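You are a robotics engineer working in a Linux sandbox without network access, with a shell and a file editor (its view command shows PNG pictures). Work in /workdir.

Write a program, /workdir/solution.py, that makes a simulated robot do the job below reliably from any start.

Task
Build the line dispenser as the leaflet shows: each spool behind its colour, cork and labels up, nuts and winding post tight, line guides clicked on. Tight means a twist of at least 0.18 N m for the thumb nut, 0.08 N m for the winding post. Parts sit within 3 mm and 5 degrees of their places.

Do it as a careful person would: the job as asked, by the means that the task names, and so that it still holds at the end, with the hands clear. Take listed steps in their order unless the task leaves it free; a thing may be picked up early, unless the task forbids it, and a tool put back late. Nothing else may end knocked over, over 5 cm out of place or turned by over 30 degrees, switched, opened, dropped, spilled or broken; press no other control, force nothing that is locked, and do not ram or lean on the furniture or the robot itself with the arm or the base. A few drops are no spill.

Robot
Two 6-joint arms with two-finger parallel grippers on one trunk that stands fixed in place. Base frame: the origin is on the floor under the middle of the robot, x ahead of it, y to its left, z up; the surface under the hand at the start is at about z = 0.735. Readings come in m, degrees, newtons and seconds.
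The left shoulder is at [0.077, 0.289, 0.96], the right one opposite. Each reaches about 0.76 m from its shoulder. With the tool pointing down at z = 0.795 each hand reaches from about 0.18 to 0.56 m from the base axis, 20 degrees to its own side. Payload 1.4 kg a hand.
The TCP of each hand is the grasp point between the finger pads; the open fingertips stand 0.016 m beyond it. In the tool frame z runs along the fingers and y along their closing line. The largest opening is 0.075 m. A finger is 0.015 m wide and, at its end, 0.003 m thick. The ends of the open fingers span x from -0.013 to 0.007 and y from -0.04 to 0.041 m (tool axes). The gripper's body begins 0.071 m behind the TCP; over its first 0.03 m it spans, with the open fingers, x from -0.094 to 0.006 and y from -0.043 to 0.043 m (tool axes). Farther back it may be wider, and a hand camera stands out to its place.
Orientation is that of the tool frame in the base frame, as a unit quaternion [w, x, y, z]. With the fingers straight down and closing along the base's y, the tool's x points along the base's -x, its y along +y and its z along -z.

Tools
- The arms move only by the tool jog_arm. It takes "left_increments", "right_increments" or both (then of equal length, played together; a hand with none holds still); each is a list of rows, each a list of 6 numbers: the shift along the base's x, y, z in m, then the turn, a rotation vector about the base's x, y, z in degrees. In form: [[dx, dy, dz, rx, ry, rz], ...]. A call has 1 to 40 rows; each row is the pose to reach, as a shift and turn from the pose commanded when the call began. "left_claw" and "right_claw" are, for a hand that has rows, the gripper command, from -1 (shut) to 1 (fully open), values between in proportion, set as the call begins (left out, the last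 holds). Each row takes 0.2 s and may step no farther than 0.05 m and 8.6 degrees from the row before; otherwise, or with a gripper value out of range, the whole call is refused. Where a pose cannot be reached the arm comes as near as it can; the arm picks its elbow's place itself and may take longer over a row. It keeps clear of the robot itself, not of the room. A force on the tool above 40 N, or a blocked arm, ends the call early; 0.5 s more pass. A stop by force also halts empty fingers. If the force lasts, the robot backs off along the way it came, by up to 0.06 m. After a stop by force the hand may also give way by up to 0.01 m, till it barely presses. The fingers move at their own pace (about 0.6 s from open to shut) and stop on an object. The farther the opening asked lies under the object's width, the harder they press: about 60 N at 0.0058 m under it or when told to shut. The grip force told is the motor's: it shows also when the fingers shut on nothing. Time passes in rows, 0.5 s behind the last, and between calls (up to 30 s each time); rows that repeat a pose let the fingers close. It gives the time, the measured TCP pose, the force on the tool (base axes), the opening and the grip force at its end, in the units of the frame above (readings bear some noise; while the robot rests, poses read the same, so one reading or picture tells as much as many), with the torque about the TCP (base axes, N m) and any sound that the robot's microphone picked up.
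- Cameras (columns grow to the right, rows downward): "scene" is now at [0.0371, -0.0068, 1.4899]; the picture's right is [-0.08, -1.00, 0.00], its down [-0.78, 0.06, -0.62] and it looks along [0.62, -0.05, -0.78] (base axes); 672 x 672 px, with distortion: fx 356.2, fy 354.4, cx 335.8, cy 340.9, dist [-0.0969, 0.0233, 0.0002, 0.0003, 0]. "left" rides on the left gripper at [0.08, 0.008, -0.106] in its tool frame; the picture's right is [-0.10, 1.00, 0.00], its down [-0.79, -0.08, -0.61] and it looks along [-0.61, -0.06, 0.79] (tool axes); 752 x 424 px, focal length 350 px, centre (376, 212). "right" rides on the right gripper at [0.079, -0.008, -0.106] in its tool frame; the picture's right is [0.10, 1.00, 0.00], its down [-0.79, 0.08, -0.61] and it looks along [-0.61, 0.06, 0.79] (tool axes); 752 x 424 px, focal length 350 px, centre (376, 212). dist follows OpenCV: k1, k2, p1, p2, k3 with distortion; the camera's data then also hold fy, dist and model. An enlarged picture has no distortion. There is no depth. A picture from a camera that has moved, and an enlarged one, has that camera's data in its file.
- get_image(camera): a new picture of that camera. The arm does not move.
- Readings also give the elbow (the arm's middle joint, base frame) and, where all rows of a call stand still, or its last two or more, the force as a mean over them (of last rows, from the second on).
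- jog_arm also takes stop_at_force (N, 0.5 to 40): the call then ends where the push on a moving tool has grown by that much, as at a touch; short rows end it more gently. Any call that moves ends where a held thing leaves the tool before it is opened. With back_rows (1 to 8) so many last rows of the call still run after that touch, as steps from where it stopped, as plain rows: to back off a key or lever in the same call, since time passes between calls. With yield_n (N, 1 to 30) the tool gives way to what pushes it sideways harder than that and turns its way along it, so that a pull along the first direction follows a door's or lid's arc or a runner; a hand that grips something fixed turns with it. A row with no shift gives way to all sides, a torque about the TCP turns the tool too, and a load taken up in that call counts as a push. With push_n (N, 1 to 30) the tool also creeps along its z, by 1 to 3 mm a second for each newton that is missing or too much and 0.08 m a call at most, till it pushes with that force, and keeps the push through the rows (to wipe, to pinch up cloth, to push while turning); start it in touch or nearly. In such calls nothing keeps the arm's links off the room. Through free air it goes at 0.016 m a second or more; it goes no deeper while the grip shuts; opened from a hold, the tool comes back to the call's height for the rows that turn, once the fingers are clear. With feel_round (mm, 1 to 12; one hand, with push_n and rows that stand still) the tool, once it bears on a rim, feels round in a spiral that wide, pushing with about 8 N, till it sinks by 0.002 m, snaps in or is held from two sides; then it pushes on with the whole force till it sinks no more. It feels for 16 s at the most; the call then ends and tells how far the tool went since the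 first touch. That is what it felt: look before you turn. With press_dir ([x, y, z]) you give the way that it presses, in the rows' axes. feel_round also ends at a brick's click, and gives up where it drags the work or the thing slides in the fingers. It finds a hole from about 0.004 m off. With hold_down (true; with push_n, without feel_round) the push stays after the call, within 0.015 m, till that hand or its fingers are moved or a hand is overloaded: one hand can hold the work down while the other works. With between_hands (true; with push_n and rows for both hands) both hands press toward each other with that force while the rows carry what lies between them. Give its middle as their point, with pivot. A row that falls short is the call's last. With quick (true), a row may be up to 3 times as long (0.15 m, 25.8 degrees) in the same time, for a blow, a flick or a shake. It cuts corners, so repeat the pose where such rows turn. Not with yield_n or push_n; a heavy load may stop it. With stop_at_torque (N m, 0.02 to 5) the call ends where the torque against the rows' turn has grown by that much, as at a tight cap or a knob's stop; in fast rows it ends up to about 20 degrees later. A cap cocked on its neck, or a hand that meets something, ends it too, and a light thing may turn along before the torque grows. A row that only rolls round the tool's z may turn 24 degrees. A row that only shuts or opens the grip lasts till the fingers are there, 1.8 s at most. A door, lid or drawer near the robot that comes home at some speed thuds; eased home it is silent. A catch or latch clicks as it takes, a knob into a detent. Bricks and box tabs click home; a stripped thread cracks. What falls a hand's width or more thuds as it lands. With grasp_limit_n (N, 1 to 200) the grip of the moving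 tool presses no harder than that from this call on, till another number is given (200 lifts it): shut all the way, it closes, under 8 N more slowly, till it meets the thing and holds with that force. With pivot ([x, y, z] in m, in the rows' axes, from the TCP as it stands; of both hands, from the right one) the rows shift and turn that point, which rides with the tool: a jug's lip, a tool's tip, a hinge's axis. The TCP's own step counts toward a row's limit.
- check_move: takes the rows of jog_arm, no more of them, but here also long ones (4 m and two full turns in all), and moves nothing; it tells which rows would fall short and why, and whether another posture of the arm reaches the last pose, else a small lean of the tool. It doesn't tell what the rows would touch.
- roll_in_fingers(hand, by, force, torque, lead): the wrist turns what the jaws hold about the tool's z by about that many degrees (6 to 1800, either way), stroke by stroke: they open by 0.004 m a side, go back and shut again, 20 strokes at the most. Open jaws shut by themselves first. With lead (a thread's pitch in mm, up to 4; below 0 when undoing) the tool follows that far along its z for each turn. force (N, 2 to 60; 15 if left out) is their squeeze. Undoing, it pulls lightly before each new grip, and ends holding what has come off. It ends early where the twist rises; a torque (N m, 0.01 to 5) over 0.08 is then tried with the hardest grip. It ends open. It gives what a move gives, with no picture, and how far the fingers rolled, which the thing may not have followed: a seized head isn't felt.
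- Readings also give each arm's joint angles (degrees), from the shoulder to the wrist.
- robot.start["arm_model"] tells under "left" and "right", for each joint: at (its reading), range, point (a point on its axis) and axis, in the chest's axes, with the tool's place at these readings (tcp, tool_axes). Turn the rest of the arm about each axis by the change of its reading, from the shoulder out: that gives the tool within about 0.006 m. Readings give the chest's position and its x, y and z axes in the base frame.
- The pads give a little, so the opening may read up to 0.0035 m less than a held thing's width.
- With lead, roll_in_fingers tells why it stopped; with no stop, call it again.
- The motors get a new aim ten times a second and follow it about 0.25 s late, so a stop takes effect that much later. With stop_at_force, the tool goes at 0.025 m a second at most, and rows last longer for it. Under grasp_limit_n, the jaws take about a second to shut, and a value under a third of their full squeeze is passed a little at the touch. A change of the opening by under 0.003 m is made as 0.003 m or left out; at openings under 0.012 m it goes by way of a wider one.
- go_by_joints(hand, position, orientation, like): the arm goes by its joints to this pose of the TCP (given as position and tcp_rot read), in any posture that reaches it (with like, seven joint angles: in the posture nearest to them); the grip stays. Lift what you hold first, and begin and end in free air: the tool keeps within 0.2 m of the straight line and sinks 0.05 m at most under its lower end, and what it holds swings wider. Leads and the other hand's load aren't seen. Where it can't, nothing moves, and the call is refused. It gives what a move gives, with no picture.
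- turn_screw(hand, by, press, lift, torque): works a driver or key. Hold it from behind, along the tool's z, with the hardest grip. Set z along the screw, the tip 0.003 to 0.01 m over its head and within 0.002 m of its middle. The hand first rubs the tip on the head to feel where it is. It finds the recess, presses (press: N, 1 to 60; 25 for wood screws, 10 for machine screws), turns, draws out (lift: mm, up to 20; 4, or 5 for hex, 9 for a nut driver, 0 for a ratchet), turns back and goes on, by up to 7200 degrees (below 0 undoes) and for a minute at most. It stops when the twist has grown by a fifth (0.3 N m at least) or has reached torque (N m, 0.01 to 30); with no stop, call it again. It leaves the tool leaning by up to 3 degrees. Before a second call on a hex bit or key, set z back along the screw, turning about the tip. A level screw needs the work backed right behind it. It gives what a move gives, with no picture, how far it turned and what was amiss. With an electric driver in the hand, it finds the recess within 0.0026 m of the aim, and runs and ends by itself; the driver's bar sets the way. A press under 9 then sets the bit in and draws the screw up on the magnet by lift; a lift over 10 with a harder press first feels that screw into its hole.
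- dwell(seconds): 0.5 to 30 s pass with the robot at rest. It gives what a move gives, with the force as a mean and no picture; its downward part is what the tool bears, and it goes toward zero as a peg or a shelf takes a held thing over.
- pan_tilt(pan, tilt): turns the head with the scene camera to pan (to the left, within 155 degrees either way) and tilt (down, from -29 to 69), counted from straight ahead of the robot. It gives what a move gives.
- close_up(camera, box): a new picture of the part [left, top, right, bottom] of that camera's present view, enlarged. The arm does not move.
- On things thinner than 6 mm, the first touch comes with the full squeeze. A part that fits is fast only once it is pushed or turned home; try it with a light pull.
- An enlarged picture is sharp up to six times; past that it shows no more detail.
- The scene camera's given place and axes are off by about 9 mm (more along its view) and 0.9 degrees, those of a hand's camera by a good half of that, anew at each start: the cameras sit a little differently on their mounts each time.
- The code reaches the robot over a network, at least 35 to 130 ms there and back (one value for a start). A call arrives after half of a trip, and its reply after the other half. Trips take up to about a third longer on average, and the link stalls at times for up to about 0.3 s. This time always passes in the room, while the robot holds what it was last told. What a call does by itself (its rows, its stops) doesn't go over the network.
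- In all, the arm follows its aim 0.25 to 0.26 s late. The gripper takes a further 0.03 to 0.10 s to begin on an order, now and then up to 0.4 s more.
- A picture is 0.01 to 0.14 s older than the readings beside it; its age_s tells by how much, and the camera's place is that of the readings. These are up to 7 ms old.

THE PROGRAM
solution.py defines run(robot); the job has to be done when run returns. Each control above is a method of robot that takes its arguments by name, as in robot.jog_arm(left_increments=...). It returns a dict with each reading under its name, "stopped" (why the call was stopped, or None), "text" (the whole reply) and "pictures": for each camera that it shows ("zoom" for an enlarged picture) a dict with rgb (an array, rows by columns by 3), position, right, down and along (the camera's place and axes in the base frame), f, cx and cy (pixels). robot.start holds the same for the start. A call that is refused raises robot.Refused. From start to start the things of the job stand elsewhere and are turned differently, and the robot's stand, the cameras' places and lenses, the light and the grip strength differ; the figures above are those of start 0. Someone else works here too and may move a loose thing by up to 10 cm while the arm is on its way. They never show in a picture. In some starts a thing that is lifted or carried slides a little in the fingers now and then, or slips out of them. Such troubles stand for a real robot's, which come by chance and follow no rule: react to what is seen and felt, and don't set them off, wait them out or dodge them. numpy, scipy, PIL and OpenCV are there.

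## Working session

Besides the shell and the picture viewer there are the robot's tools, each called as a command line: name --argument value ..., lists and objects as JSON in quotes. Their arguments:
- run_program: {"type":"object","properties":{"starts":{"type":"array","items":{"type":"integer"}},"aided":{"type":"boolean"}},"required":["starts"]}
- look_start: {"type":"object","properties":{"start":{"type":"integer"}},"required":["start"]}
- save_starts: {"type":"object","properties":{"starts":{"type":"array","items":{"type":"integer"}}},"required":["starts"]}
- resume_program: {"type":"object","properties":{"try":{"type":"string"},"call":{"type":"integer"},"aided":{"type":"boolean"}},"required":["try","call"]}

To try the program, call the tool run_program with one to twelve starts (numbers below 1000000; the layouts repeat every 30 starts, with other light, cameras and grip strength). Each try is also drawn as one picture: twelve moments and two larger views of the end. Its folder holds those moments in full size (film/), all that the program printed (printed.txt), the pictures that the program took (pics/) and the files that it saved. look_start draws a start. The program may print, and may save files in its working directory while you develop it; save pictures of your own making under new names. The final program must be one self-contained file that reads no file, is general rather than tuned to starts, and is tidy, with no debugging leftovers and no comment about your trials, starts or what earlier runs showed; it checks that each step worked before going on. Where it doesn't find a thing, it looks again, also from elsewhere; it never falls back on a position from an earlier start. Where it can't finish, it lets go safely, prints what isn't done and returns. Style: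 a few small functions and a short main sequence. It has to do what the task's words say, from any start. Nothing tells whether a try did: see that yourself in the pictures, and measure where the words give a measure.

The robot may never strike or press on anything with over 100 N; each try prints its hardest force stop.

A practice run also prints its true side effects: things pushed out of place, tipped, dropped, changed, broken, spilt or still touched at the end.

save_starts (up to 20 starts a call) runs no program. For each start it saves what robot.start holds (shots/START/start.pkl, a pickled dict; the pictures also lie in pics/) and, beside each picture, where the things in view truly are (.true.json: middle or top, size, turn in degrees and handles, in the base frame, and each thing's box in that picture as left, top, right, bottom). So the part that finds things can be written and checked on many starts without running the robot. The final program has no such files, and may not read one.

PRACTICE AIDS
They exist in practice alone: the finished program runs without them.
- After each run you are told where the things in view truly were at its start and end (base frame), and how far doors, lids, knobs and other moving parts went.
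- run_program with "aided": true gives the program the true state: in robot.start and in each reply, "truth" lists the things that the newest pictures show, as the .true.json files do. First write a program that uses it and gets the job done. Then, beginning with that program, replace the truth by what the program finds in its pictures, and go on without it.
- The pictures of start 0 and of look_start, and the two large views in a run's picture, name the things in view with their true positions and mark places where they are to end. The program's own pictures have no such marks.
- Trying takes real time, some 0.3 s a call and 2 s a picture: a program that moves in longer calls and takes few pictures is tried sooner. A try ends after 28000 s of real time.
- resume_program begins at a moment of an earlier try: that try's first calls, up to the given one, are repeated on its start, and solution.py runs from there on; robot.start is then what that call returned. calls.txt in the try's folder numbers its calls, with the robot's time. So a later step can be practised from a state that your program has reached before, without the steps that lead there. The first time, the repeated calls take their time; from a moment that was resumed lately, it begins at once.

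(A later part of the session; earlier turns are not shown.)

```bash
cd /workdir; ls runs | tail -5; wc -l src/*.py; grep -nE "lined|press|felt|!!|mark" runs/045_start423/notes.txt | cut -c1-220 | head -70
```

```text
043_start428
043_start429
043_start430
044_start425
045_start423
    65 src/dbg.py
   145 src/m0_head.py
    40 src/m1_kin.py
   199 src/m2_arm.py
   308 src/m3_vision.py
   226 src/m4_survey.py
   315 src/m5_plan.py
   454 src/m6_skills.py
   106 src/m7_main.py
    14 src/mk.py
    25 src/x1.py
    32 src/x2.py
    32 src/x3.py
    43 src/x4.py
    11 src/x5.py
     7 src/xdrop.py
  2022 total
1:---- mark 879
19:lined T-est [1.7  1.14 1.28] tilt 1 yaw 0.0
20:  press 3 h 6.13 xy [-0.2  0.6]
21:  felt h 4.79 [  1.92  -1.89 -10.48] 20 False
22:  press 8 h 3.88 xy [-1.   0.2]
23:  !! 904 heard: snap
24:  !! 904 stopped in row 4 (right hand): the force on the tool passed its limit at 40 N (the readings are from after the stop); the commanded pose is now the measured one
25:  !! 907 heard: pop
28:---- mark 921
40:---- mark 939
45:---- mark 946
61:lined T-est [2.18 0.44 1.38] tilt 0 yaw -1.0
62:  press 3 h 5.81 xy [-0.21  1.  ]
63:  felt h 4.46 [  1.52  -1.09 -12.69] 20 False
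64:  press 8 h 3.36 xy [-0.4 -0. ]
65:  press 12 h 2.85 xy [-0.7  0.1]
66:  press 16 h -0.25 xy [-2.51 -1.1 ]
67:  press 20 h -2.55 xy [-4.21 -2.4 ]
68:  press 24 h -3.15 xy [-4.81 -2.2 ]
69:  !! 973 heard: snap
70:  !! 973 stopped in row 3 (right hand): the force on the tool passed its limit at 40 N (the readings are from after the stop); the commanded pose is now the measured one
71:  !! 976 heard: pop
74:---- mark 990
86:---- mark 1008
91:---- mark 1015
105:lined T-est [3.68 0.79 2.94] tilt 1 yaw 0.0
106:  press 3 h 5.45 xy [0.1 0.6]
107:  press 8 h 4.95 xy [-0.5  0.6]
108:  press 12 h 4.55 xy [-0.8  0.6]
109:  press 16 h 4.15 xy [-1.   0.5]
110:  felt h 5.19 [ -0.09  -1.7  -11.39] 24 False
111:  press 8 h 3.69 xy [-0.   0.2]
112:  press 12 h 2.89 xy [-0.31 -0.  ]
113:  press 16 h -1.41 xy [-3.01 -2.6 ]
114:  press 20 h -2.11 xy [-3.21 -2.9 ]
115:  !! 1042 stopped in row 3 (right hand): the arm was blocked; the commanded pose is now the measured one
118:---- mark 1059
130:---- mark 1077
135:---- mark 1084
151:lined T-est [2.35 0.14 1.8 ] tilt 1 yaw 0.0
152:  press 3 h 4.8 xy [0.3 1.1]
153:  press 8 h 4.5 xy [-0.6  1.2]
154:  press 12 h 3.6 xy [-0.9  1.2]
155:  press 16 h 3.2 xy [-1.  1.]
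156:  !! 1108 heard: snap
157:  !! 1108 stopped in row 1 (right hand): it sank and bears again, or is held from two sides; the commanded pose is now the measured one
158:  felt h -2.2 [ -1.3   1.8 -17.9] 15 True
```

```bash
cd /workdir/src; cat m6_skills.py
```

```text
# ---------------------------------------------------------------- seeing with the hands

STANDING = .003, .003, .005, .02, .02, .1        # how far the rough pose of a loose part may be off
HEIGHTS = np.arange(-.006, .007, .003)           # how much higher than expected it is sought in an enlarged view


def fingertip(view, shade, hand, side, opening):
    """The pixel of one dark fingertip, or None where it does not stand out."""
    xs, ys = np.arange(.034, -.022, -.0002), side * (opening / 2 + np.arange(-.014, .024, .0002))
    pixels = view.pixels(apply(hand, grid(xs, ys, [.016]))).reshape(len(xs), -1, 2)
    dark = cv2.morphologyEx(np.uint8(sample(shade, pixels) < .66), cv2.MORPH_OPEN, np.ones((5, 5)))
    patches = cv2.connectedComponents(dark)[1]
    if not patches.any():
        return None
    finger = patches == np.bincount(patches[patches > 0]).argmax()
    end = finger.any(1).argmax()
    if not 0 < end < len(xs) - 20 or not 0 < finger[end + 4].sum() <= 28:
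        return None
    return pixels[end, round(np.flatnonzero(finger[end + 4]).mean())]


def find_camera_error(arm):
    """How the camera truly sits on the hand, from where it sees the fingertips at three openings."""
    shots, tips, pixels = [], [], []
    for opening in (.075, .05, .025):
        arm.play([arm.aim], opening)
        view = arm.look()
        grey = cv2.GaussianBlur(view.rgb.mean(-1), (0, 0), .7)
        shots.append((grey / np.median(grey[:140]), arm.width))
    behind = np.maximum(np.max([grey for grey, _ in shots], 0), .8)
    for grey, opening in shots:
        for side in (-1, 1):
            pixel = fingertip(view, grey / behind, arm.hand, side, opening)
            if pixel is not None:
                tips.append([.0065, side * (opening / 2 + .0015), .014])
                pixels.append(pixel)
    if len(tips) < 5:
        return None
    camera = inv(arm.hand) @ view.pose

    def error(x):
        return camera @ pose(x[:3] / 1e3, rot(x[3:])) @ inv(camera)

    def misses(x):
        return view.pixels(apply(arm.hand @ inv(error(x)), tips)) - pixels

    x = least_squares(lambda x: np.r_[misses(x).ravel() / .4, x / [5, 5, 7, .6, .8, .8]], np.zeros(6),
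                      loss='soft_l1').x
    note('cal', arm.side, x, abs(misses(x)).max(1))  #D
    return error(x) @ arm.camera_error if np.sort(abs(misses(x)).max(1))[4] < 1 else None


def find_base(arm, guess, span=0):
    """The base as the hand's camera sees it. With span, it is first sought that far round the guess."""
    view = arm.look()
    if span:
        guess = match_base(view, guess, span, range(-8, 9, 4))[1]
    T, support = fit(view, 'base', guess, [.02, .02, .003, arm.lean_doubt, arm.lean_doubt, .1], (24, 16, 8, 4, 3))
    keep(view, 'base', guess, T, support)  #D
    if support < 25 or T[2, 2] < .98:
        raise Miss('the base is not where it was')
    T = arm.level(T, BASE_TOP, lean=True)
    arm.lean_doubt = max(.004, arm.lean_doubt * min(1, 40 / support))
    note('base', support, T[:2, 3] * 1e3, heading(T[:3, 0]), 'lean', arm.lean[:2], 'sag', arm.sag * 1e3)  #D
    return T


def find_part(view, part, span, heights, doubt, turns=range(-18, 19, 6)):
    """The exact pose of a part that is within span of its pose, at about one of these heights over it."""
    matches = sorted((match_part(view, part.kind, raised(part.pose, height), span, turns) for height in heights),
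                     key=lambda match: -match[0])
    reaches = [int(reach * (view.f / 350) ** .7) for reach in (4, 3, 2)]
    T, support = max((fit(view, part.kind, T, doubt, reaches) for _, T in matches[:3]),
                     key=lambda fitted: match_part(view, part.kind, fitted[0], 0)[0])
    score = matches[0][0]  #D
    note(part.kind, 'score', score, support, 'moved', (T[:3, 3] - part.pose[:3, 3]) * 1e3, rvec(T[:3, :3] @ part.pose[:3, :3].T))  #D
    keep(view, part.kind, part.pose, T, support)  #D
    if matches[0][0] < .33 or support < 35:
        raise Miss(f'the {part.kind} is not where it was')
    return T


def find_standing(arm, part, T, span):
    """A loose part as the hand's camera sees it, sought within span of T."""
    view = arm.look(None if span else apply(inv(arm.hand) @ T, UP * KINDS[part.kind].height / 2))
    seen = find_part(view, part._replace(pose=T), span or .01, (0, -.008, .008) if span else HEIGHTS, STANDING)
    if span and likeness(view, part._replace(pose=seen), 1, lenient=part.kind != 'spool') < .4:
        raise Miss(f'the {part.kind} has the wrong colour')
    seen = arm.level(seen, T[2, 3])
    return pose(seen[:3, 3], T[:3, :3]) if part.kind in FALLS and not span else seen


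def find_held(arm):
    """Measures the pose of the carried part in the tool frame anew, since it may have slid."""
    part = arm.load._replace(pose=arm.hand @ arm.held)
    if part.kind == 'guide':                # as dark as the fingers, it does not show between them
        return
    view = arm.look(apply(arm.held, UP * KINDS[part.kind].height / 2))
    seen = find_part(view, part, .008, HEIGHTS, [.004, .004, .005, .06, .06, .02])
    if part.kind in ('disc', 'spool') and not shows_top(view, part.kind, seen):
        raise Miss(f'the {part.kind} is upside down')
    note('held', (inv(arm.hand) @ seen)[:3, 3] * 1e3, 'w', arm.width, truth(arm, part.kind, seen))  #D
    arm.held = inv(arm.hand) @ seen


def look_at(arm, T, height, short, turn=0):
    """Holds the open hand that high over T and that far short of it, with T in view ahead of the fingers.

    turn: by how much the camera is to look across the line from the shoulder, where T is near enough for that.
    """
    yaw = arm.azimuth(T) + turn * np.clip((.6 - arm.radius(T)) / .15, 0, 1)
    way = rot(UP * yaw)[:, 0]
    place = pose(T[:3, 3] + UP * height - way * short)
    outward = np.clip(arm.radius(place), .22, .42) - arm.radius(place)
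    place = pose(rot(UP * arm.azimuth(place))[:, 0] * outward) @ place
    place[0, 3] = max(place[0, 3], TRUNK + .11)
    tilt = np.degrees(np.arctan2((T - place)[:3, 3] @ way + .08, height + .106)) - 29
    arm.travel(pose(place[:3, 3], facing(yaw, np.clip(tilt, -20, 35))), opening=.075)


def examine(arm, scene, lead):
    """Looks from close by whether a part of this sort is at this place, and how it lies."""
    look_at(arm, lead.pose, .115, .02, np.random.uniform(-20, 20) * scene.whim)
    wide, close = arm.look(), arm.look(apply(inv(arm.hand) @ lead.pose, UP * .01))
    keep(wide, 'wide ' + lead.kind + ':' + lead.colour, lead.pose, lead.pose, 0)  #D
    keep(close, 'close ' + lead.kind + ':' + lead.colour, lead.pose, lead.pose, 0)  #D
    part = how_it_lies(wide, close, sort_of(lead), pose(lead.pose[:3, 3]))
    note('EXAMINED', part and part.kind, truth(arm, lead.kind, lead.pose))  #D
    mounted = [other for other in scene.fixtures() if sort_of(other) == sort_of(lead)]
    new = part and not among(part, mounted + scene.memory.examined) \
        and not any(covers(close, part, other) for other in mounted)
    if new:
        overhang = KINDS[part.kind].width / 4 if part.kind in ROUND else 0
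        T = resting(scene.base, part.pose[:3, 3], heading(part.pose[:3, 0]), overhang)
        scene.memory.examined.append(part._replace(pose=T))
    if not new or not same(part, lead):
        scene.memory.false.append(lead)
    return np.zeros(3)


def search(arm, scene, home, place):
    """Looks round a place with the hand's camera for a part that the survey does not show."""
    scene.memory.false.clear()
    look_at(arm, place, .2, .12)
    view, sort, count = arm.look(), sort_of(home), len(scene.parts)
    faint = scene.add(view, [sort])[1]
    leads = scene.parts[count:] + scene.patches(view, sort, view.classes(FIELD + .01 * UP)[LOOKS[sort][0]]) + faint
    for lead in leads[:5]:
        examine(arm, scene, lead)
        if sort in map(sort_of, scene.memory.examined):
            return np.zeros(3)
    scene.memory.false.clear()              # where a close look fails, the survey may be right after all
    scene.memory.trust(sort)
    raise Miss(f'no {home.kind} is to be seen')


def get_ready(arm, scene):
    """Learns how the camera sits and how the arm leans. Returns how far off the survey was."""
    for y in (.27, .2, .36):
        arm.go(pose([.27, y * np.sign(arm.shoulder[1]), .87], facing(0, -18)))
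        error = find_camera_error(arm)
        if error is not None:
            arm.camera_error = error
            break
    look_at(arm, scene.base, .17, .1)
    with suppress(Miss):
        return find_base(arm, find_base(arm, scene.base, .06))[:3, 3] - scene.base[:3, 3]
    return np.zeros(3)


# ---------------------------------------------------------------- handling

def hover(arm, goal, T, locate, within):
    """Settles the hand at goal(T), with T measured anew by locate until the two agree. Returns T."""
    for attempt in range(8):
        arm.settle(goal(T))
        try:
            T = locate(T, 0)
        except Miss:
            T = locate(T, .03)
        off = arm.hand[:3, 3] - goal(T)[:3, 3], rvec(arm.hand[:3, :3] @ goal(T)[:3, :3].T)
        note('  off', off[0] * 1e3, off[1])  #D
        if max(norm(off[0][:2]) / within, abs(off[0][2]) / .005, norm(off[1]) / 2) < 1 + attempt / 5:
            return T
    raise Miss('the hand does not come to rest in its place')


def first_sight(arm, hand, locate, opening):
    """Looks at a thing from well above the pose hand, and from farther back if need be."""
    T = hand
    for _ in range(2):
        T = pose(hand[:3, 3], arm.nearest(T)[:3, :3])
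        T = T @ pose(UP * min(-.09, (CRUISE - T[2, 3]) / T[2, 2]))
    arm.travel(T, opening=opening)
    try:
        return locate()
    except Miss:
        arm.go(pose(rot(UP * arm.azimuth(T)) @ [-.03, .02, .02]) @ arm.hand)
        return locate()


def seize(arm, part, grip, locate):
    """Closes the hand round a thing whose pose locate measures. Returns that pose."""
    kind = KINDS[part.kind]
    T = first_sight(arm, part.pose @ grip, lambda: locate(part.pose, .035), opening_for(part.kind))
    arm.travel(T @ grip, max(CRUISE - .025, (T @ grip)[2, 3] + kind.height - kind.hold + .02))
    T = hover(arm, lambda T: raised(T @ grip, kind.height - kind.hold + .015), T, locate, .0025)
    for attempt in range(4):
        off = (arm.hand - T @ grip)[:3, 3]
        note('  creep', off * 1e3)  #D
        if attempt > 1 and off[2] > .006:
            raise Miss(f'something is in the way beside the {part.kind}')
        if abs(off[2]) > .0015 or norm(off) > .003:
            arm.creep(T @ grip)
    arm.shut(kind.squeeze)
    note('shut', arm.width, (inv(T @ grip) @ arm.hand)[:3, 3] * 1e3)  #D
    if not .5 * kind.width < arm.width < kind.width + .003:
        raise Miss(f'the {part.kind} is not between the fingers')
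    if part.kind == 'guide' and abs(arm.width - girth(part.kind, grip)) > .0025:
        raise Miss('the guide stands crosswise')
    return T


def pick_up(arm, part, grip):
    """Lifts a loose part. Returns how far it stood from where it was expected."""
    T = seize(arm, part, grip, lambda T, span: find_standing(arm, part, T, span))
    arm.load, arm.held = part._replace(pose=T), inv(arm.hand) @ T
    if part.kind not in ROUND:              # the pads turn it square
        arm.held = pose(arm.held[:3, 3], inv(grip)[:3, :3])
    arm.held[1, 3] = 0
    arm.glide(UP * .03)
    return T[:3, 3] - part.pose[:3, 3]


def carry(arm, scene, T):
    """Brings the carried part to T, no higher than it takes to pass over what stands on the way."""
    shape = np.vstack([gripper(arm.width), apply(arm.held, hull(arm.load.kind))])
    things = [part for part in scene.fixtures() + scene.parts if norm((part.pose - arm.load.pose)[:2, 3]) > .03]
    way = [arm.corrected(P) for P in [arm.reading] + arm.route(arm.reading, arm.joints(T @ inv(arm.held)), .03)]
    way = [pose([max(0, TRUNK - apply(P, shape)[:, 0].min()), 0, 0]) @ P for P in way]
    lifts = maximum_filter1d([headroom(apply(P, shape), things) for P in way], 3)
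    lifts[[0, -1]] = np.maximum(lifts[[0, -1]], 0)
    arm.go(*(raised(P, lift) for P, lift in zip(way, lifts)))


def put_down(arm, scene, T):
    """Stands the carried part on the table at T, feeling for the table."""
    kind = arm.load.kind
    carry(arm, scene, raised(T, .025))
    arm.settle(raised(T @ inv(arm.held), .018))
    for _ in range(9):
        before = arm.hand[2, 3]
        arm.shift(-.006 * UP, .002)
        if before - arm.hand[2, 3] < .002:
            break
    note('down', (arm.hand @ arm.held)[:3, 3] * 1e3, truth(arm, kind, arm.hand @ arm.held, True))  #D
    arm.let_go(.02, KINDS[kind].height + .02)


def shift_part(arm, scene, part, grip, target):
    off = pick_up(arm, part, grip)
    put_down(arm, scene, pose(off) @ target)
    return off


def turn_up(arm, scene, part, grip, target):
    """Turns a fallen part upright; one that was overturned, only as far as onto its rim."""
    off, kind = shift_part(arm, scene, part, grip, target), fallen(sort_of(part)[0], 90)
    if FALLS[part.kind].tip > 110:
        foot = pose(off) @ target @ lie(part.kind)
        middle = apply(foot, UP * FALLS[kind].middle)
        scene.memory.examined.append(Part(kind, part.colour, resting(scene.base, middle, heading(foot[:3, 2]))))
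    scene.memory.suspect.append(part)
    return off


def push_on(arm, base, spiral):
    """Lowers the lined-up part onto its pin, feeling for the hole if need be. Returns whether it went on."""
    def height():
        return (inv(base) @ arm.hand @ arm.held)[2, 3]

    def press(force, farther=0):
        arm.press(raised(start, arm.hand[2, 3] - start[2, 3] - farther), force)
        note('  press', force, 'h', height() * 1e3, 'xy', (arm.hand - start)[:2, 3] * 1e3)  #D

    def goes_home(hardest):
        if height() > kind.pin - .004 and not arm.snapped:
            return False
        if clicks:
            for force in range(8, hardest + 1, 4):
                if not arm.snapped:
                    press(force)
            return arm.snapped
        for _ in range(3):
            if height() > kind.rest + .002:
                press(1, height() - kind.rest)
        return height() < kind.rest + .02

    start, kind, clicks = arm.hand, KINDS[arm.load.kind], arm.load.kind == 'guide'
    t0 = arm.reply['time']  #D
    arm.shift(UP * (kind.pin - .004 - height()), .003)
    press(3)
    if goes_home(16):
        return True
    arm.feel_in(18 if clicks else 4, spiral)
    note('  felt h', height() * 1e3, (arm.hand - start)[:3, 3] * 1e3, round(arm.reply['time'] - t0), arm.snapped)  #D
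    start = arm.hand
    return goes_home(24)


def mount(arm, scene, part, grip, home):
    """Takes a loose part, puts it on its pin and sees that it sits there."""
    kind = KINDS[part.kind]
    off = pick_up(arm, part, grip)
    over_pin = raised(home.pose, kind.pin - kind.seat + .006)
    carry(arm, scene, raised(scene.base @ over_pin, .015))
    base = find_base(arm, scene.base, .035)
    find_held(arm)
    for spiral in (4, 6, 8):
        base = hover(arm, lambda T: T @ over_pin @ inv(arm.held), base, lambda T, span: find_base(arm, T, span), .001)
        note('lined', truth(arm, part.kind, arm.hand @ arm.held, False, inv(base) @ arm.hand @ arm.held))  #D
        if push_on(arm, base, spiral):
            break
        arm.glide(UP * max(.01, (base @ over_pin - arm.hand @ arm.held)[2, 3] + .01))
        arm.aim_anew()
        with suppress(Miss):
            find_held(arm)
    else:
        raise Miss(f'the {part.kind} does not go onto its pin')
    arm.let_go(.009, CRUISE - arm.hand[2, 3])
    confirm(arm, scene, home, base)
    return off


def confirm(arm, scene, home, base):
    """Counts a part as mounted if it is seen in its place."""
    rest = KINDS[home.kind].rest
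    if abs(height_on_pin(arm, home, base, rest) - rest) > .004:
        raise Miss(f'the {home.kind} does not sit in its place')
    scene.memory.mounted.append(home)


def inspect(arm, scene, home):
    """After a mounting that went wrong: looks whether the part is on its pin all the same."""
    T = scene.base @ home.pose
    arm.travel(upright(T[:3, 3], arm.azimuth(T)) @ grip_on(home.kind), CRUISE + .02)
    base = find_base(arm, scene.base, .035)
    with suppress(Miss):
        confirm(arm, scene, home, base)
    return base[:3, 3] - scene.base[:3, 3]


def height_on_pin(arm, home, base, expected):
    """How high over the base a part is seen on its pin. If it doesn't show, the hand looks from elsewhere."""
    T, start = raised(home.pose, expected - home.pose[2, 3]), arm.hand
    for aside in ((0, 0, 0), (-.03, 0, .02), (0, .03, .02), (0, -.03, .02)):
        arm.go(pose(rot(UP * arm.azimuth(start)) @ aside) @ start, opening=.075)
        try:
            base = find_base(arm, base, .015)
            view = arm.look(apply(inv(arm.hand) @ base @ T, UP * KINDS[home.kind].height / 2))
            seen = find_part(view, home._replace(pose=base @ T), .001, np.arange(-.008, .012, .001),
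                             [.0005, .0005, .004, .02, .02, .05], turns=(0,))
        except Miss:
            continue
        note('sits', (inv(base) @ seen - home.pose)[:3, 3] * 1e3, truth(arm, home.kind, base @ T, False, inv(base) @ seen))  #D
        return (inv(base) @ seen)[2, 3]
    raise Miss(f'the {home.kind} is not on its pin')


def tighten(arm, scene, home):
    """Screws a nut or the post down, stroke by stroke, until two strokes running meet its seat."""
    kind, base, stops = KINDS[home.kind], scene.base, 0
    azimuth = arm.azimuth(base @ home.pose)

    def over(base, yaw, height=0):
        return upright(apply(base, home.pose[:3, 3]) + UP * (height + .001), azimuth + yaw) @ grip_on(home.kind)

    arm.travel(over(base, 0), CRUISE + .02, opening=.063)
    base = find_base(arm, base, .035)
    off = base[:3, 3] - scene.base[:3, 3]
    arm.go(over(base, 100, .04))
    for stroke in range(24):
        for attempt in range(4):
            arm.settle(over(base, 100))
            if attempt == 0 and stroke % 4 == 0:
                base = find_base(arm, base, .015)
            if norm((arm.hand - over(base, 100))[:3, 3]) < .003:
                break
        arm.shut(kind.squeeze)
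        if arm.width < .5 * kind.width:
            raise Miss(f'the {home.kind} is not between the fingers')
        q6 = arm.q[5]  #D
        stops = stops + 1 if arm.roll(200, 10, sink=.002, stop_at_torque=TIGHT[home.kind]) else 0
        note('stroke', stroke, attempt, 'w', arm.width, 'rolled', arm.q[5] - q6, 'stops', stops, (arm.hand - over(base, 100))[:3, 3] * 1e3)  #D
        arm.let_go(.062 - arm.width, .015 if stops < 2 else CRUISE + .02 - arm.hand[2, 3])
        if stops == 2:
            break
        arm.roll(wrap(heading(-arm.aim[:3, 0]) - azimuth) - 100, 22)
    arm.go(over(base, 0, .06))
    if stops < 2 or height_on_pin(arm, home, base, kind.seat) > kind.seat + .0045:
        raise Miss(f'the {home.kind} is not tight')
    return off


def haul(arm, scene, handle, grip, way):
    """Draws the base over the table by one of its spindles."""
    at = inv(scene.base) @ handle.pose
    T = seize(arm, handle, grip, lambda T, span: find_base(arm, T @ inv(at), span) @ at)
    start, length = arm.reading, norm(way)
    for _ in range(int(length / .01) + 12):
        done, strain = (arm.reading - start)[:3, 3] @ unit(way), inverse(arm.shoulder, arm.aim) - arm.q
        note('  haul', done * 1e3, (arm.reading - start)[:3, 3] * 1e3, inverse(arm.shoulder, arm.aim) - arm.q, arm.width)  #D
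        if done > length + .006 or abs(strain).max() > 25:
            break
        ahead = pose(unit(way) * (done + .02)) @ start
        ahead[:3, :3] = rot(UP * (arm.azimuth(ahead) - arm.azimuth(start))) @ start[:3, :3]
        arm.play(arm.route(arm.aim, inverse(arm.shoulder, ahead) + strain, .02))
    arm.let_go(.02, .06)
    return T[:3, 3] - handle.pose[:3, 3]


def rake(arm, scene, part, tilt, roll, pull):
    """Draws a part along with the tip of the shut fingers on its top."""
    def tip_on(T):
        hands = [rake_on(arm, part._replace(pose=T), min(FLATTEST, tilt + more), roll) for more in range(9)]
        return next((hand for hand in hands if arm.slack(hand) > 8), hands[-1])

    def locate(T, span):
        return find_standing(arm, part, T, span)

    arm.travel(pose(unit(pull) * .03) @ tip_on(part.pose), opening=.004)
    T = hover(arm, lambda T: raised(tip_on(T), .02), locate(part.pose, .035), locate, .004)
    arm.glide((tip_on(T) - arm.hand)[:3, 3] - .002 * UP)
    arm.glide(-.002 * UP, -5 * UP)
    start = arm.hand
    while (arm.hand - start)[:3, 3] @ unit(pull) < norm(pull) and start[2, 3] - arm.hand[2, 3] < .005:
        before = arm.hand
        arm.glide(unit(pull) * .02, unit(pull) * 2.5 - 5 * UP)
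        note('  rake', (arm.hand - start)[:3, 3] * 1e3, arm.q[2], arm.sag, np.degrees(np.arccos(-arm.hand[2, 2])), truth(arm, part.kind, arm.hand, True))  #D
        if norm((arm.hand - before)[:3, 3]) < .004:
            break
    arm.glide(UP * .06)
    return T[:3, 3] - part.pose[:3, 3]


def back_out(arm, scene):
    """After a miss: takes back what is still carried, and gets the open hand clear."""
    with suppress(Miss):
        if arm.load and arm.width > .4 * KINDS[arm.load.kind].width:
            arm.glide(UP * .01)
            arm.aim_anew()
            put_down(arm, scene, arm.load.pose)
    arm.let_go(.02, max(.01, CRUISE - arm.hand[2, 3]))
```

```bash
cd /workdir/src; cat m0_head.py m1_kin.py m2_arm.py
```

```text
"""Builds the line dispenser with two soft arms.

The head camera surveys the table before every step. The base is first drawn to where
the hands can stand upright over its pins, and parts that lie too far are fetched nearer.
Each part is then guided onto its pin by the hand's own camera, in the leaflet's order.
Lengths are in m, angles in degrees; a pose is a 4 x 4 matrix in the base frame.
"""
from collections import Counter, namedtuple
from contextlib import suppress
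from functools import cached_property, lru_cache
from itertools import product

import cv2
import numpy as np
from numpy.linalg import inv, norm
from scipy.ndimage import distance_transform_edt, maximum_filter1d
from scipy.optimize import least_squares
from scipy.spatial import KDTree
from scipy.spatial.transform import Rotation

UP = np.array([0., 0., 1.])
TABLE, BASE_TOP = .735, .747                # heights of the table and of the top of the base
CRUISE = .85                                # height of the empty hand's TCP on its ways
TRUNK = .17                                 # x in front of which the hands have to stay

# The base in its own frame: origin in the middle of its top, labels toward -y.
BASE_HALF = np.array([.14, .065])
SLOTS = dict(blue=-.092, yellow=-.012, brown=.068)
LABEL_HALF, LABEL_Y = .028, (-.0497, -.03685)
SPINDLE_Y, PEG_Y, STUD = .028, -.0241, (.1204, -.036)

# width, height: size. hold: how far over its foot the fingertips end. squeeze: grip in N.
# Heights over the base: of the top of its pin, of its foot when put on (rest) and when home (seat).
Kind = namedtuple('Kind', 'width height hold squeeze pin rest seat', defaults=(0, 0, 0))
KINDS = dict(disc=Kind(.038, .010, .0025, 25, .056, 0, 0),
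             spool=Kind(.053, .028, .010, 40, .056, .010, .010),
             nut=Kind(.028, .016, .005, 30, .056, .045, .038),
             guide=Kind(.018, .033, .010, 60, .0095, 0, 0),
             post=Kind(.020, .062, .034, 40, .011, .004, 0),
             spindle=Kind(.008, .056, .014, 60))
# Profiles of the parts in mm: radius and height, from the foot to the top.
PROFILES = dict(disc=[(5.3, 0), (19, 0), (19, 10), (5.3, 10)],
                spool=[(5.3, 0), (26.6, 0), (26.6, 2), (23.5, 2), (23.5, 26), (26.6, 26), (26.6, 28), (5.3, 28)],
                nut=[(5.2, 0), (7.8, 0), (7.8, 5.4), (14, 5.4), (14, 16), (5.2, 16)],
                post=[(10, 0), (10, 23), (6.8, 26), (5.5, 61)],
                guide=[(8, 0), (8, 22), (4, 32)])
# A way to lie fallen: the kind of part, how far it is tipped over and turned about its own axis,
# the point of that axis where it is gripped, as counted from its foot, and the height of this point.
Fall = namedtuple('Fall', 'kind tip twist middle level')
FALLS = {}
FACED = 'disc', 'spool', 'nut'                      # flat parts, which can lie on either face
ROUND = {*FACED, 'post', 'spindle'}
TIGHT = dict(nut=.22, post=.12)                     # twists in N m at which turning stops
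Part = namedtuple('Part', 'kind colour pose')       # the pose is that of its foot


class Miss(Exception):
    """A step did not work out; the table has to be looked at again."""


# ---------------------------------------------------------------- geometry

def rot(v):
    return cv2.Rodrigues(np.radians(np.asarray(v, float)))[0]


def rvec(R):
    return Rotation.from_matrix(R).as_rotvec(degrees=True)


def unit(v):
    return v / norm(v, axis=-1, keepdims=True)


def wrap(angle, full=360):
    return (angle + full / 2) % full - full / 2


def heading(v):
    return np.degrees(np.arctan2(v[..., 1], v[..., 0]))


def pose(p, R=np.eye(3)):
    T = np.eye(4)
    T[:3, :3], T[:3, 3] = R, p
    return T


def upright(p, yaw=0):
    return pose(p, rot(UP * yaw))


def raised(T, height):
    return pose(UP * height) @ T


def apply(T, points):
    return np.asarray(points) @ T[:3, :3].T + T[:3, 3]


def facing(yaw, tilt=0):
    """Tool axes with the fingers down, their tips tilted toward the direction yaw."""
    return rot(UP * yaw) @ rot([0, 180 - tilt, 0])


def fallen(kind, tip, twist=0):
    """The name of a way in which a part may lie, which serves as a kind of its own."""
    return f'{kind} tipped by {tip} degrees' + (' on its back' if twist else '') if tip else kind


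def enter_falls():
    """Enters every way in which a part may lie into FALLS and KINDS."""
    for kind, middle in dict(disc=.005, spool=.022, nut=.0107, guide=.014, post=.034).items():
        radii, heights = np.transpose(PROFILES[kind]) / 1e3
        for tip in [*range(20, 170, 10), 180] if kind in FACED else range(20, 120, 10):
            grip = KINDS[kind].height - middle if kind == 'spool' and tip > 110 else middle     # by the upper flange
            across, along = radii * np.sin(np.radians(tip)), (heights - grip) * np.cos(np.radians(tip))
            level = np.max(across - along)
            for twist in (0, 90) if kind == 'guide' else (0,):
                name = fallen(kind, tip, twist)
                FALLS[name] = Fall(kind, tip, twist, grip, level)
                KINDS[name] = KINDS[kind]._replace(height=level + np.max(across + along), hold=max(.0025, level - .008))
    ROUND.update(fallen(kind, 180) for kind in FACED)


enter_falls()


def lie(kind):
    """The pose of a part's foot, in a frame on the table whose x points the way that it has fallen."""
    if kind not in FALLS:
        return np.eye(4)
    fall = FALLS[kind]
    return pose(UP * fall.level, rot([0, fall.tip, 0])) @ upright(-UP * fall.middle, fall.twist)


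def sort_of(part):
    """What a part or a home is, whichever way it lies; only spools go by colour."""
    kind = FALLS[part.kind].kind if part.kind in FALLS else part.kind
    return kind, part.colour if kind == 'spool' else ''


def grid(xs, ys, zs=(0,)):
    return np.stack(np.meshgrid(xs, ys, zs, indexing='ij'), -1).reshape(-1, 3)


# ---------------------------------------------------------------- the arm

SHOULDERS = np.array([[.06, .3, .96], [.06, -.3, .96]])       # left, right
# Each joint: its axis, and its place in the frame of the joint before it.
JOINT_AXES = np.eye(3)[[2, 1, 1, 1, 0, 2]]
JOINT_PLACES = np.array([[0, 0, 0], [.02, 0, 0], [0, 0, .264], [-.06, 0, .245], [0, 0, .074], [0, 0, 0]])
TCP = np.array([.044, 0, .1663])
LOWEST = np.array([-110, -80, 33, -84, -80, -112])
HIGHEST = np.array([110, 112, 168, 78, 80, 112])
STIFFNESS = np.radians([80, 80, 80, 10, 10, 10])        # N m per degree
FRICTION = np.array([.33, 1.35, .8, .6, .68, .55])      # degrees by which a joint trails its aim
RUN_UP = np.array([1.5, 4.5, 3.5, 2.8, 2.2, 2.2])       # degrees that take up this slack for certain


def forward(shoulder, q):
    """Pose of the TCP and its Jacobian at the joint angles q."""
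    p, R, places, axes = shoulder, np.eye(3), [], []
    for axis, place, angle in zip(JOINT_AXES, JOINT_PLACES, q):
        p, R = p + R @ place, R @ rot(axis * angle)
        places.append(p)
        axes.append(R @ axis)
    p = p + R @ TCP
    return pose(p, R), np.vstack([np.cross(axes, p - places).T, np.transpose(axes)])


def inverse(shoulder, T):
    """Joint angles for a pose of the TCP; the elbow is nearly straight where it is too far."""
    wrist = apply(T, -TCP) - shoulder
    turn = heading(wrist)
    R = rot(-UP * turn) @ T[:3, :3]
    pitch = np.arctan2(R[0, 2], R[2, 2]) % (2 * np.pi)
    x, z = np.array([norm(wrist[:2]) - JOINT_PLACES[1, 0], wrist[2]]) \
        - JOINT_PLACES[4, 2] * np.array([np.sin(pitch), np.cos(pitch)])
    upper, fore = norm(JOINT_PLACES[2:4], axis=1)
    bend = np.arccos(np.clip((x * x + z * z - upper ** 2 - fore ** 2) / (2 * upper * fore), -1, .96))
    lift = np.arctan2(x, z) - np.arctan2(fore * np.sin(bend), upper + fore * np.cos(bend))
    bend -= np.arctan2(JOINT_PLACES[3, 0], JOINT_PLACES[3, 2])
    return np.r_[turn, np.degrees([lift, bend, pitch - lift - bend, -np.arcsin(R[1, 2]),
                                   np.arctan2(R[1, 0], R[1, 1])])]


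class Arm:
    """One arm, with what its camera has shown about the errors of its readings.

    reading: the TCP as the motors tell it. aim: as commanded. hand: as it is believed to be.
    load: the part that it carries, with the pose that this had on the table. held: its pose in the tool frame.
    """

    def __init__(self, robot, side, shoulder):
        self.robot, self.side, self.shoulder = robot, side, shoulder
        self.lean, self.lean_doubt, self.sag, self.camera_error = np.zeros(3), .1, 0., np.eye(4)
        self.lag, self.astray, self.load, self.held = FRICTION.copy(), False, None, None
        self.read(robot.start)
        self.camera = View(robot.start['pictures'][side], inv(self.reading))      # in the tool frame
        self.aim_anew()

    def read(self, reply):
        self.reply = reply
        w, x, y, z = reply[self.side + '_tcp_rot']
        self.reading = pose(reply[self.side + '_position'], Rotation.from_quat([x, y, z, w]).as_matrix())
        self.q = inverse(self.shoulder, self.reading)
        self.width, self.text = reply[self.side + '_width'], reply['text']
        self.snapped = 'snap' in str(reply.get('heard'))

    def azimuth(self, T):
        return heading(T[:3, 3] - self.shoulder)

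    def radius(self, T):
        return norm(T[:2, 3] - self.shoulder[:2])

    def corrected(self, T, sign=1):
        """The true pose for a reading; with sign -1, the reading for a true pose."""
        pivot = T @ pose([-TCP[0], 0, 0])
        R = rot(sign * rot(UP * self.azimuth(pivot)) @ self.lean) @ T[:3, :3]
        return pose(pivot[:3, 3] + sign * self.sag * UP + TCP[0] * R[:, 0], R)

    @property
    def hand(self):
        return self.corrected(self.reading)

    def level(self, T, height, lean=False):
        """Learns from a thing seen at T that truly stands level at this height; returns its pose."""
        held, before = inv(self.hand) @ T, (self.lean, self.sag)
        if lean:
            self.lean = self.lean + rot(-UP * self.azimuth(self.hand)) @ np.degrees(np.cross(T[:3, 2], UP))
        self.sag += height - (self.hand @ held)[2, 3]
        if abs(self.sag) > .035 or norm(self.lean) > 10:
            self.lean, self.sag = before
            raise Miss('the picture does not agree with the readings')
        T = self.hand @ held
        return upright(T[:3, 3], heading(T[:3, 0]))

    def joints(self, T):
        return inverse(self.shoulder, self.corrected(T, -1))

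    def slack(self, T):
        """How far the joint that is nearest to the end of its range stays from it, with the hand at T."""
        q = self.joints(T)
        return min(np.min(q - LOWEST), np.min(HIGHEST - q))

    def nearest(self, T):
        """The pose T, with the fingers tilted outward as far as it takes to reach it."""
        for tilt in range(0, 45, 3):
            tilted = pose(T[:3, 3], rot(rot(UP * self.azimuth(T)) @ [0, -tilt, 0]) @ T[:3, :3])
            if self.slack(tilted) > 0:
                return tilted
        return T

    def look(self, closely_at=None):
        """A view through the hand's camera, or an enlarged one round a point in the tool frame."""
        if closely_at is None:
            picture = self.robot.get_image(camera=self.side)['pictures'][self.side]
        else:
            middle = np.clip(self.camera.pixels(closely_at), 100, np.array(self.camera.rgb.shape[1::-1]) - 100)
            box = np.int32(np.r_[middle - 100, middle + 100]).tolist()
            picture = self.robot.close_up(camera=self.side, box=box)['pictures']['zoom']
        return View(picture, self.hand @ self.camera_error @ inv(self.reading), self.camera.blue)

    def play(self, poses, opening=None, **options):
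        """Runs through these aims. Returns whether that ended early at a twist or by feel, as was asked."""
        if opening is not None:
            options[self.side + '_claw'] = float(np.clip(opening / .0375 - 1, -1, 1))
        for first in range(0, len(poses), 40):
            rows = poses[first:first + 40]
            options[self.side + '_increments'] = [
                np.r_[T[:3, 3] - self.aim[:3, 3], rvec(T[:3, :3] @ self.aim[:3, :3].T)].tolist() for T in rows]
            self.read(self.robot.jog_arm(**options))
            self.aim = rows[-1]
            if self.reply['stopped'] or 'out of reach' in self.text or 'feel_round' in options:
                self.aim, self.astray = self.reading, True
                if 'left the tool' in self.text:
                    self.load = None
                    raise Miss('it has slipped out of the fingers')
                if 'torque grew' in self.text or 'feel_round' in options:
                    return True
                raise Miss(self.reply['stopped'] or 'a pose is out of reach')
        return False

    def aim_anew(self):
        """Makes the present pose the commanded one, which is known only roughly after a stop of either arm."""
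        present = [list(self.reply[self.side + key]) for key in ('_position', '_tcp_rot', '_joint angles')]
        self.aim, self.astray = self.reading, False
        self.read(self.robot.go_by_joints(hand=self.side, **dict(zip(('position', 'orientation', 'like'), present))))

    def route(self, start, q, step=.035):
        """Aims that lead from the pose start to the joint angles q, evenly in height."""
        q0, end = inverse(self.shoulder, start), forward(self.shoulder, q)[0]
        slip = start[:3, 3] - forward(self.shoulder, q0)[0][:3, 3]

        def at(t):
            T = pose(slip * (1 - t)) @ forward(self.shoulder, q0 + (q - q0) * t)[0]
            return raised(T, start[2, 3] * (1 - t) + end[2, 3] * t - T[2, 3])

        probes = [at(t) for t in np.linspace(0, 1, 7)]
        moves = [inv(a) @ b for a, b in zip(probes, probes[1:])]
        rows = int(6 * max(max(norm(T[:3, 3]) / step, norm(rvec(T[:3, :3])) / 7.5) for T in moves)) + 1
        return [at(t) for t in np.arange(1, rows + 1) / rows]

    def go(self, *goals, opening=None):
        """Takes the hand through these poses, or as near to them as it can reach."""
        poses = [self.aim]
        for T in goals:
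            poses += self.route(poses[-1], np.clip(self.joints(self.nearest(T)), LOWEST - 3, HIGHEST + 2))
        self.play(poses[1:] + poses[-1:], opening)

    def travel(self, T, height=CRUISE, opening=None):
        """Goes up, and then over to the place above T."""
        self.go(*(raised(P, max(0, height - P[2, 3])) for P in (self.hand, T)), opening=opening)

    def shift(self, d, step=.008):
        rows = int(norm(d) / step) + 1
        self.play([pose(d * min(1, k / rows)) @ self.aim for k in range(1, rows + 2)])

    def downward(self, T):
        """Joint angles at T, and the way that each joint turns as the hand comes down there."""
        q = self.joints(T)
        way = np.where(q >= self.joints(raised(T, .01)), 1, -1)
        way[[0, 4, 5]] = 1
        return q, way

    def settle(self, T):
        """Comes to T exactly: every joint arrives from a known side and is aimed past it by its lag."""
        q, way = self.downward(T)
        aim = q + way * self.lag
        run_up = [forward(self.shoulder, aim - way * RUN_UP * t)[0] for t in (1, .72, .5, .34, .22, .12, .05, 0, 0)]
        self.play(self.route(self.aim, aim - way * RUN_UP, .025) + run_up)
        self.lag += (np.clip(way * (aim - self.q), -FRICTION, 3 * FRICTION) - self.lag) / 2

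    def creep(self, T):
        """Goes the short way to T, with every joint that has to turn aimed past its place by its lag."""
        q = self.joints(T)
        poses = self.route(self.aim, q + np.tanh((q - self.q) / .2) * self.lag, .008)
        self.play(poses + poses[-1:])

    def flex(self, q, force):
        """By how much the joints have to be aimed farther for the hand to push with this force."""
        return force @ forward(self.shoulder, q)[1][:3] / STIFFNESS

    def press(self, T, force):
        """Pushes straight down at T."""
        q, way = self.downward(T)
        poses = self.route(self.aim, q + way * self.lag + self.flex(q, -UP * force), .005)
        self.play(poses + poses[-1:])

    def glide(self, d, push=np.zeros(3), step=.01):
        """Moves straight by d from where the hand truly is, allowing for friction and for a push."""
        aims = []
        for t in np.linspace(0, 1, int(norm(d) / step) + 2):
            q = inverse(self.shoulder, pose(d * t) @ self.reading)
            rates = np.linalg.solve(forward(self.shoulder, q)[1], np.r_[unit(d), 0, 0, 0])
            aims.append(q + np.tanh(2 * rates) * FRICTION + self.flex(q, push))
        self.play(self.route(self.aim, aims[0], .015) + [forward(self.shoulder, q)[0] for q in aims[1:]])

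    def roll(self, angle, pace, sink=0, **options):
        """Turns the hand about the line of its fingers, clockwise as seen from above."""
        rows = int(abs(angle) / pace) + 1
        return self.play([raised(self.aim, -sink * min(1, 3 * t)) @ upright(0, angle * t)
                          for t in np.arange(1, rows + 1) / rows], **options)

    def shut(self, force):
        self.play([self.aim], 0, grasp_limit_n=force)

    def feel_in(self, force, spiral):
        """Presses down, feeling round for the hole in a spiral of so many mm."""
        self.play([self.aim], push_n=force, feel_round=spiral, press_dir=[0, 0, -1])

    def let_go(self, spare, rise):
        """Takes all strain off what is held, opens by so much and rises."""
        self.load = None
        self.play(self.route(self.aim, self.q, .015))
        self.play([self.aim], self.width + spare)
        start = self.hand
        straight = next((h for h in (.035, .02) if self.slack(raised(start, h)) > -2), .01)
        self.glide(UP * min(rise, straight), step=.015)
        if rise > straight + .005:
            self.go(raised(start, rise))
        if self.astray:
            self.aim_anew()
```

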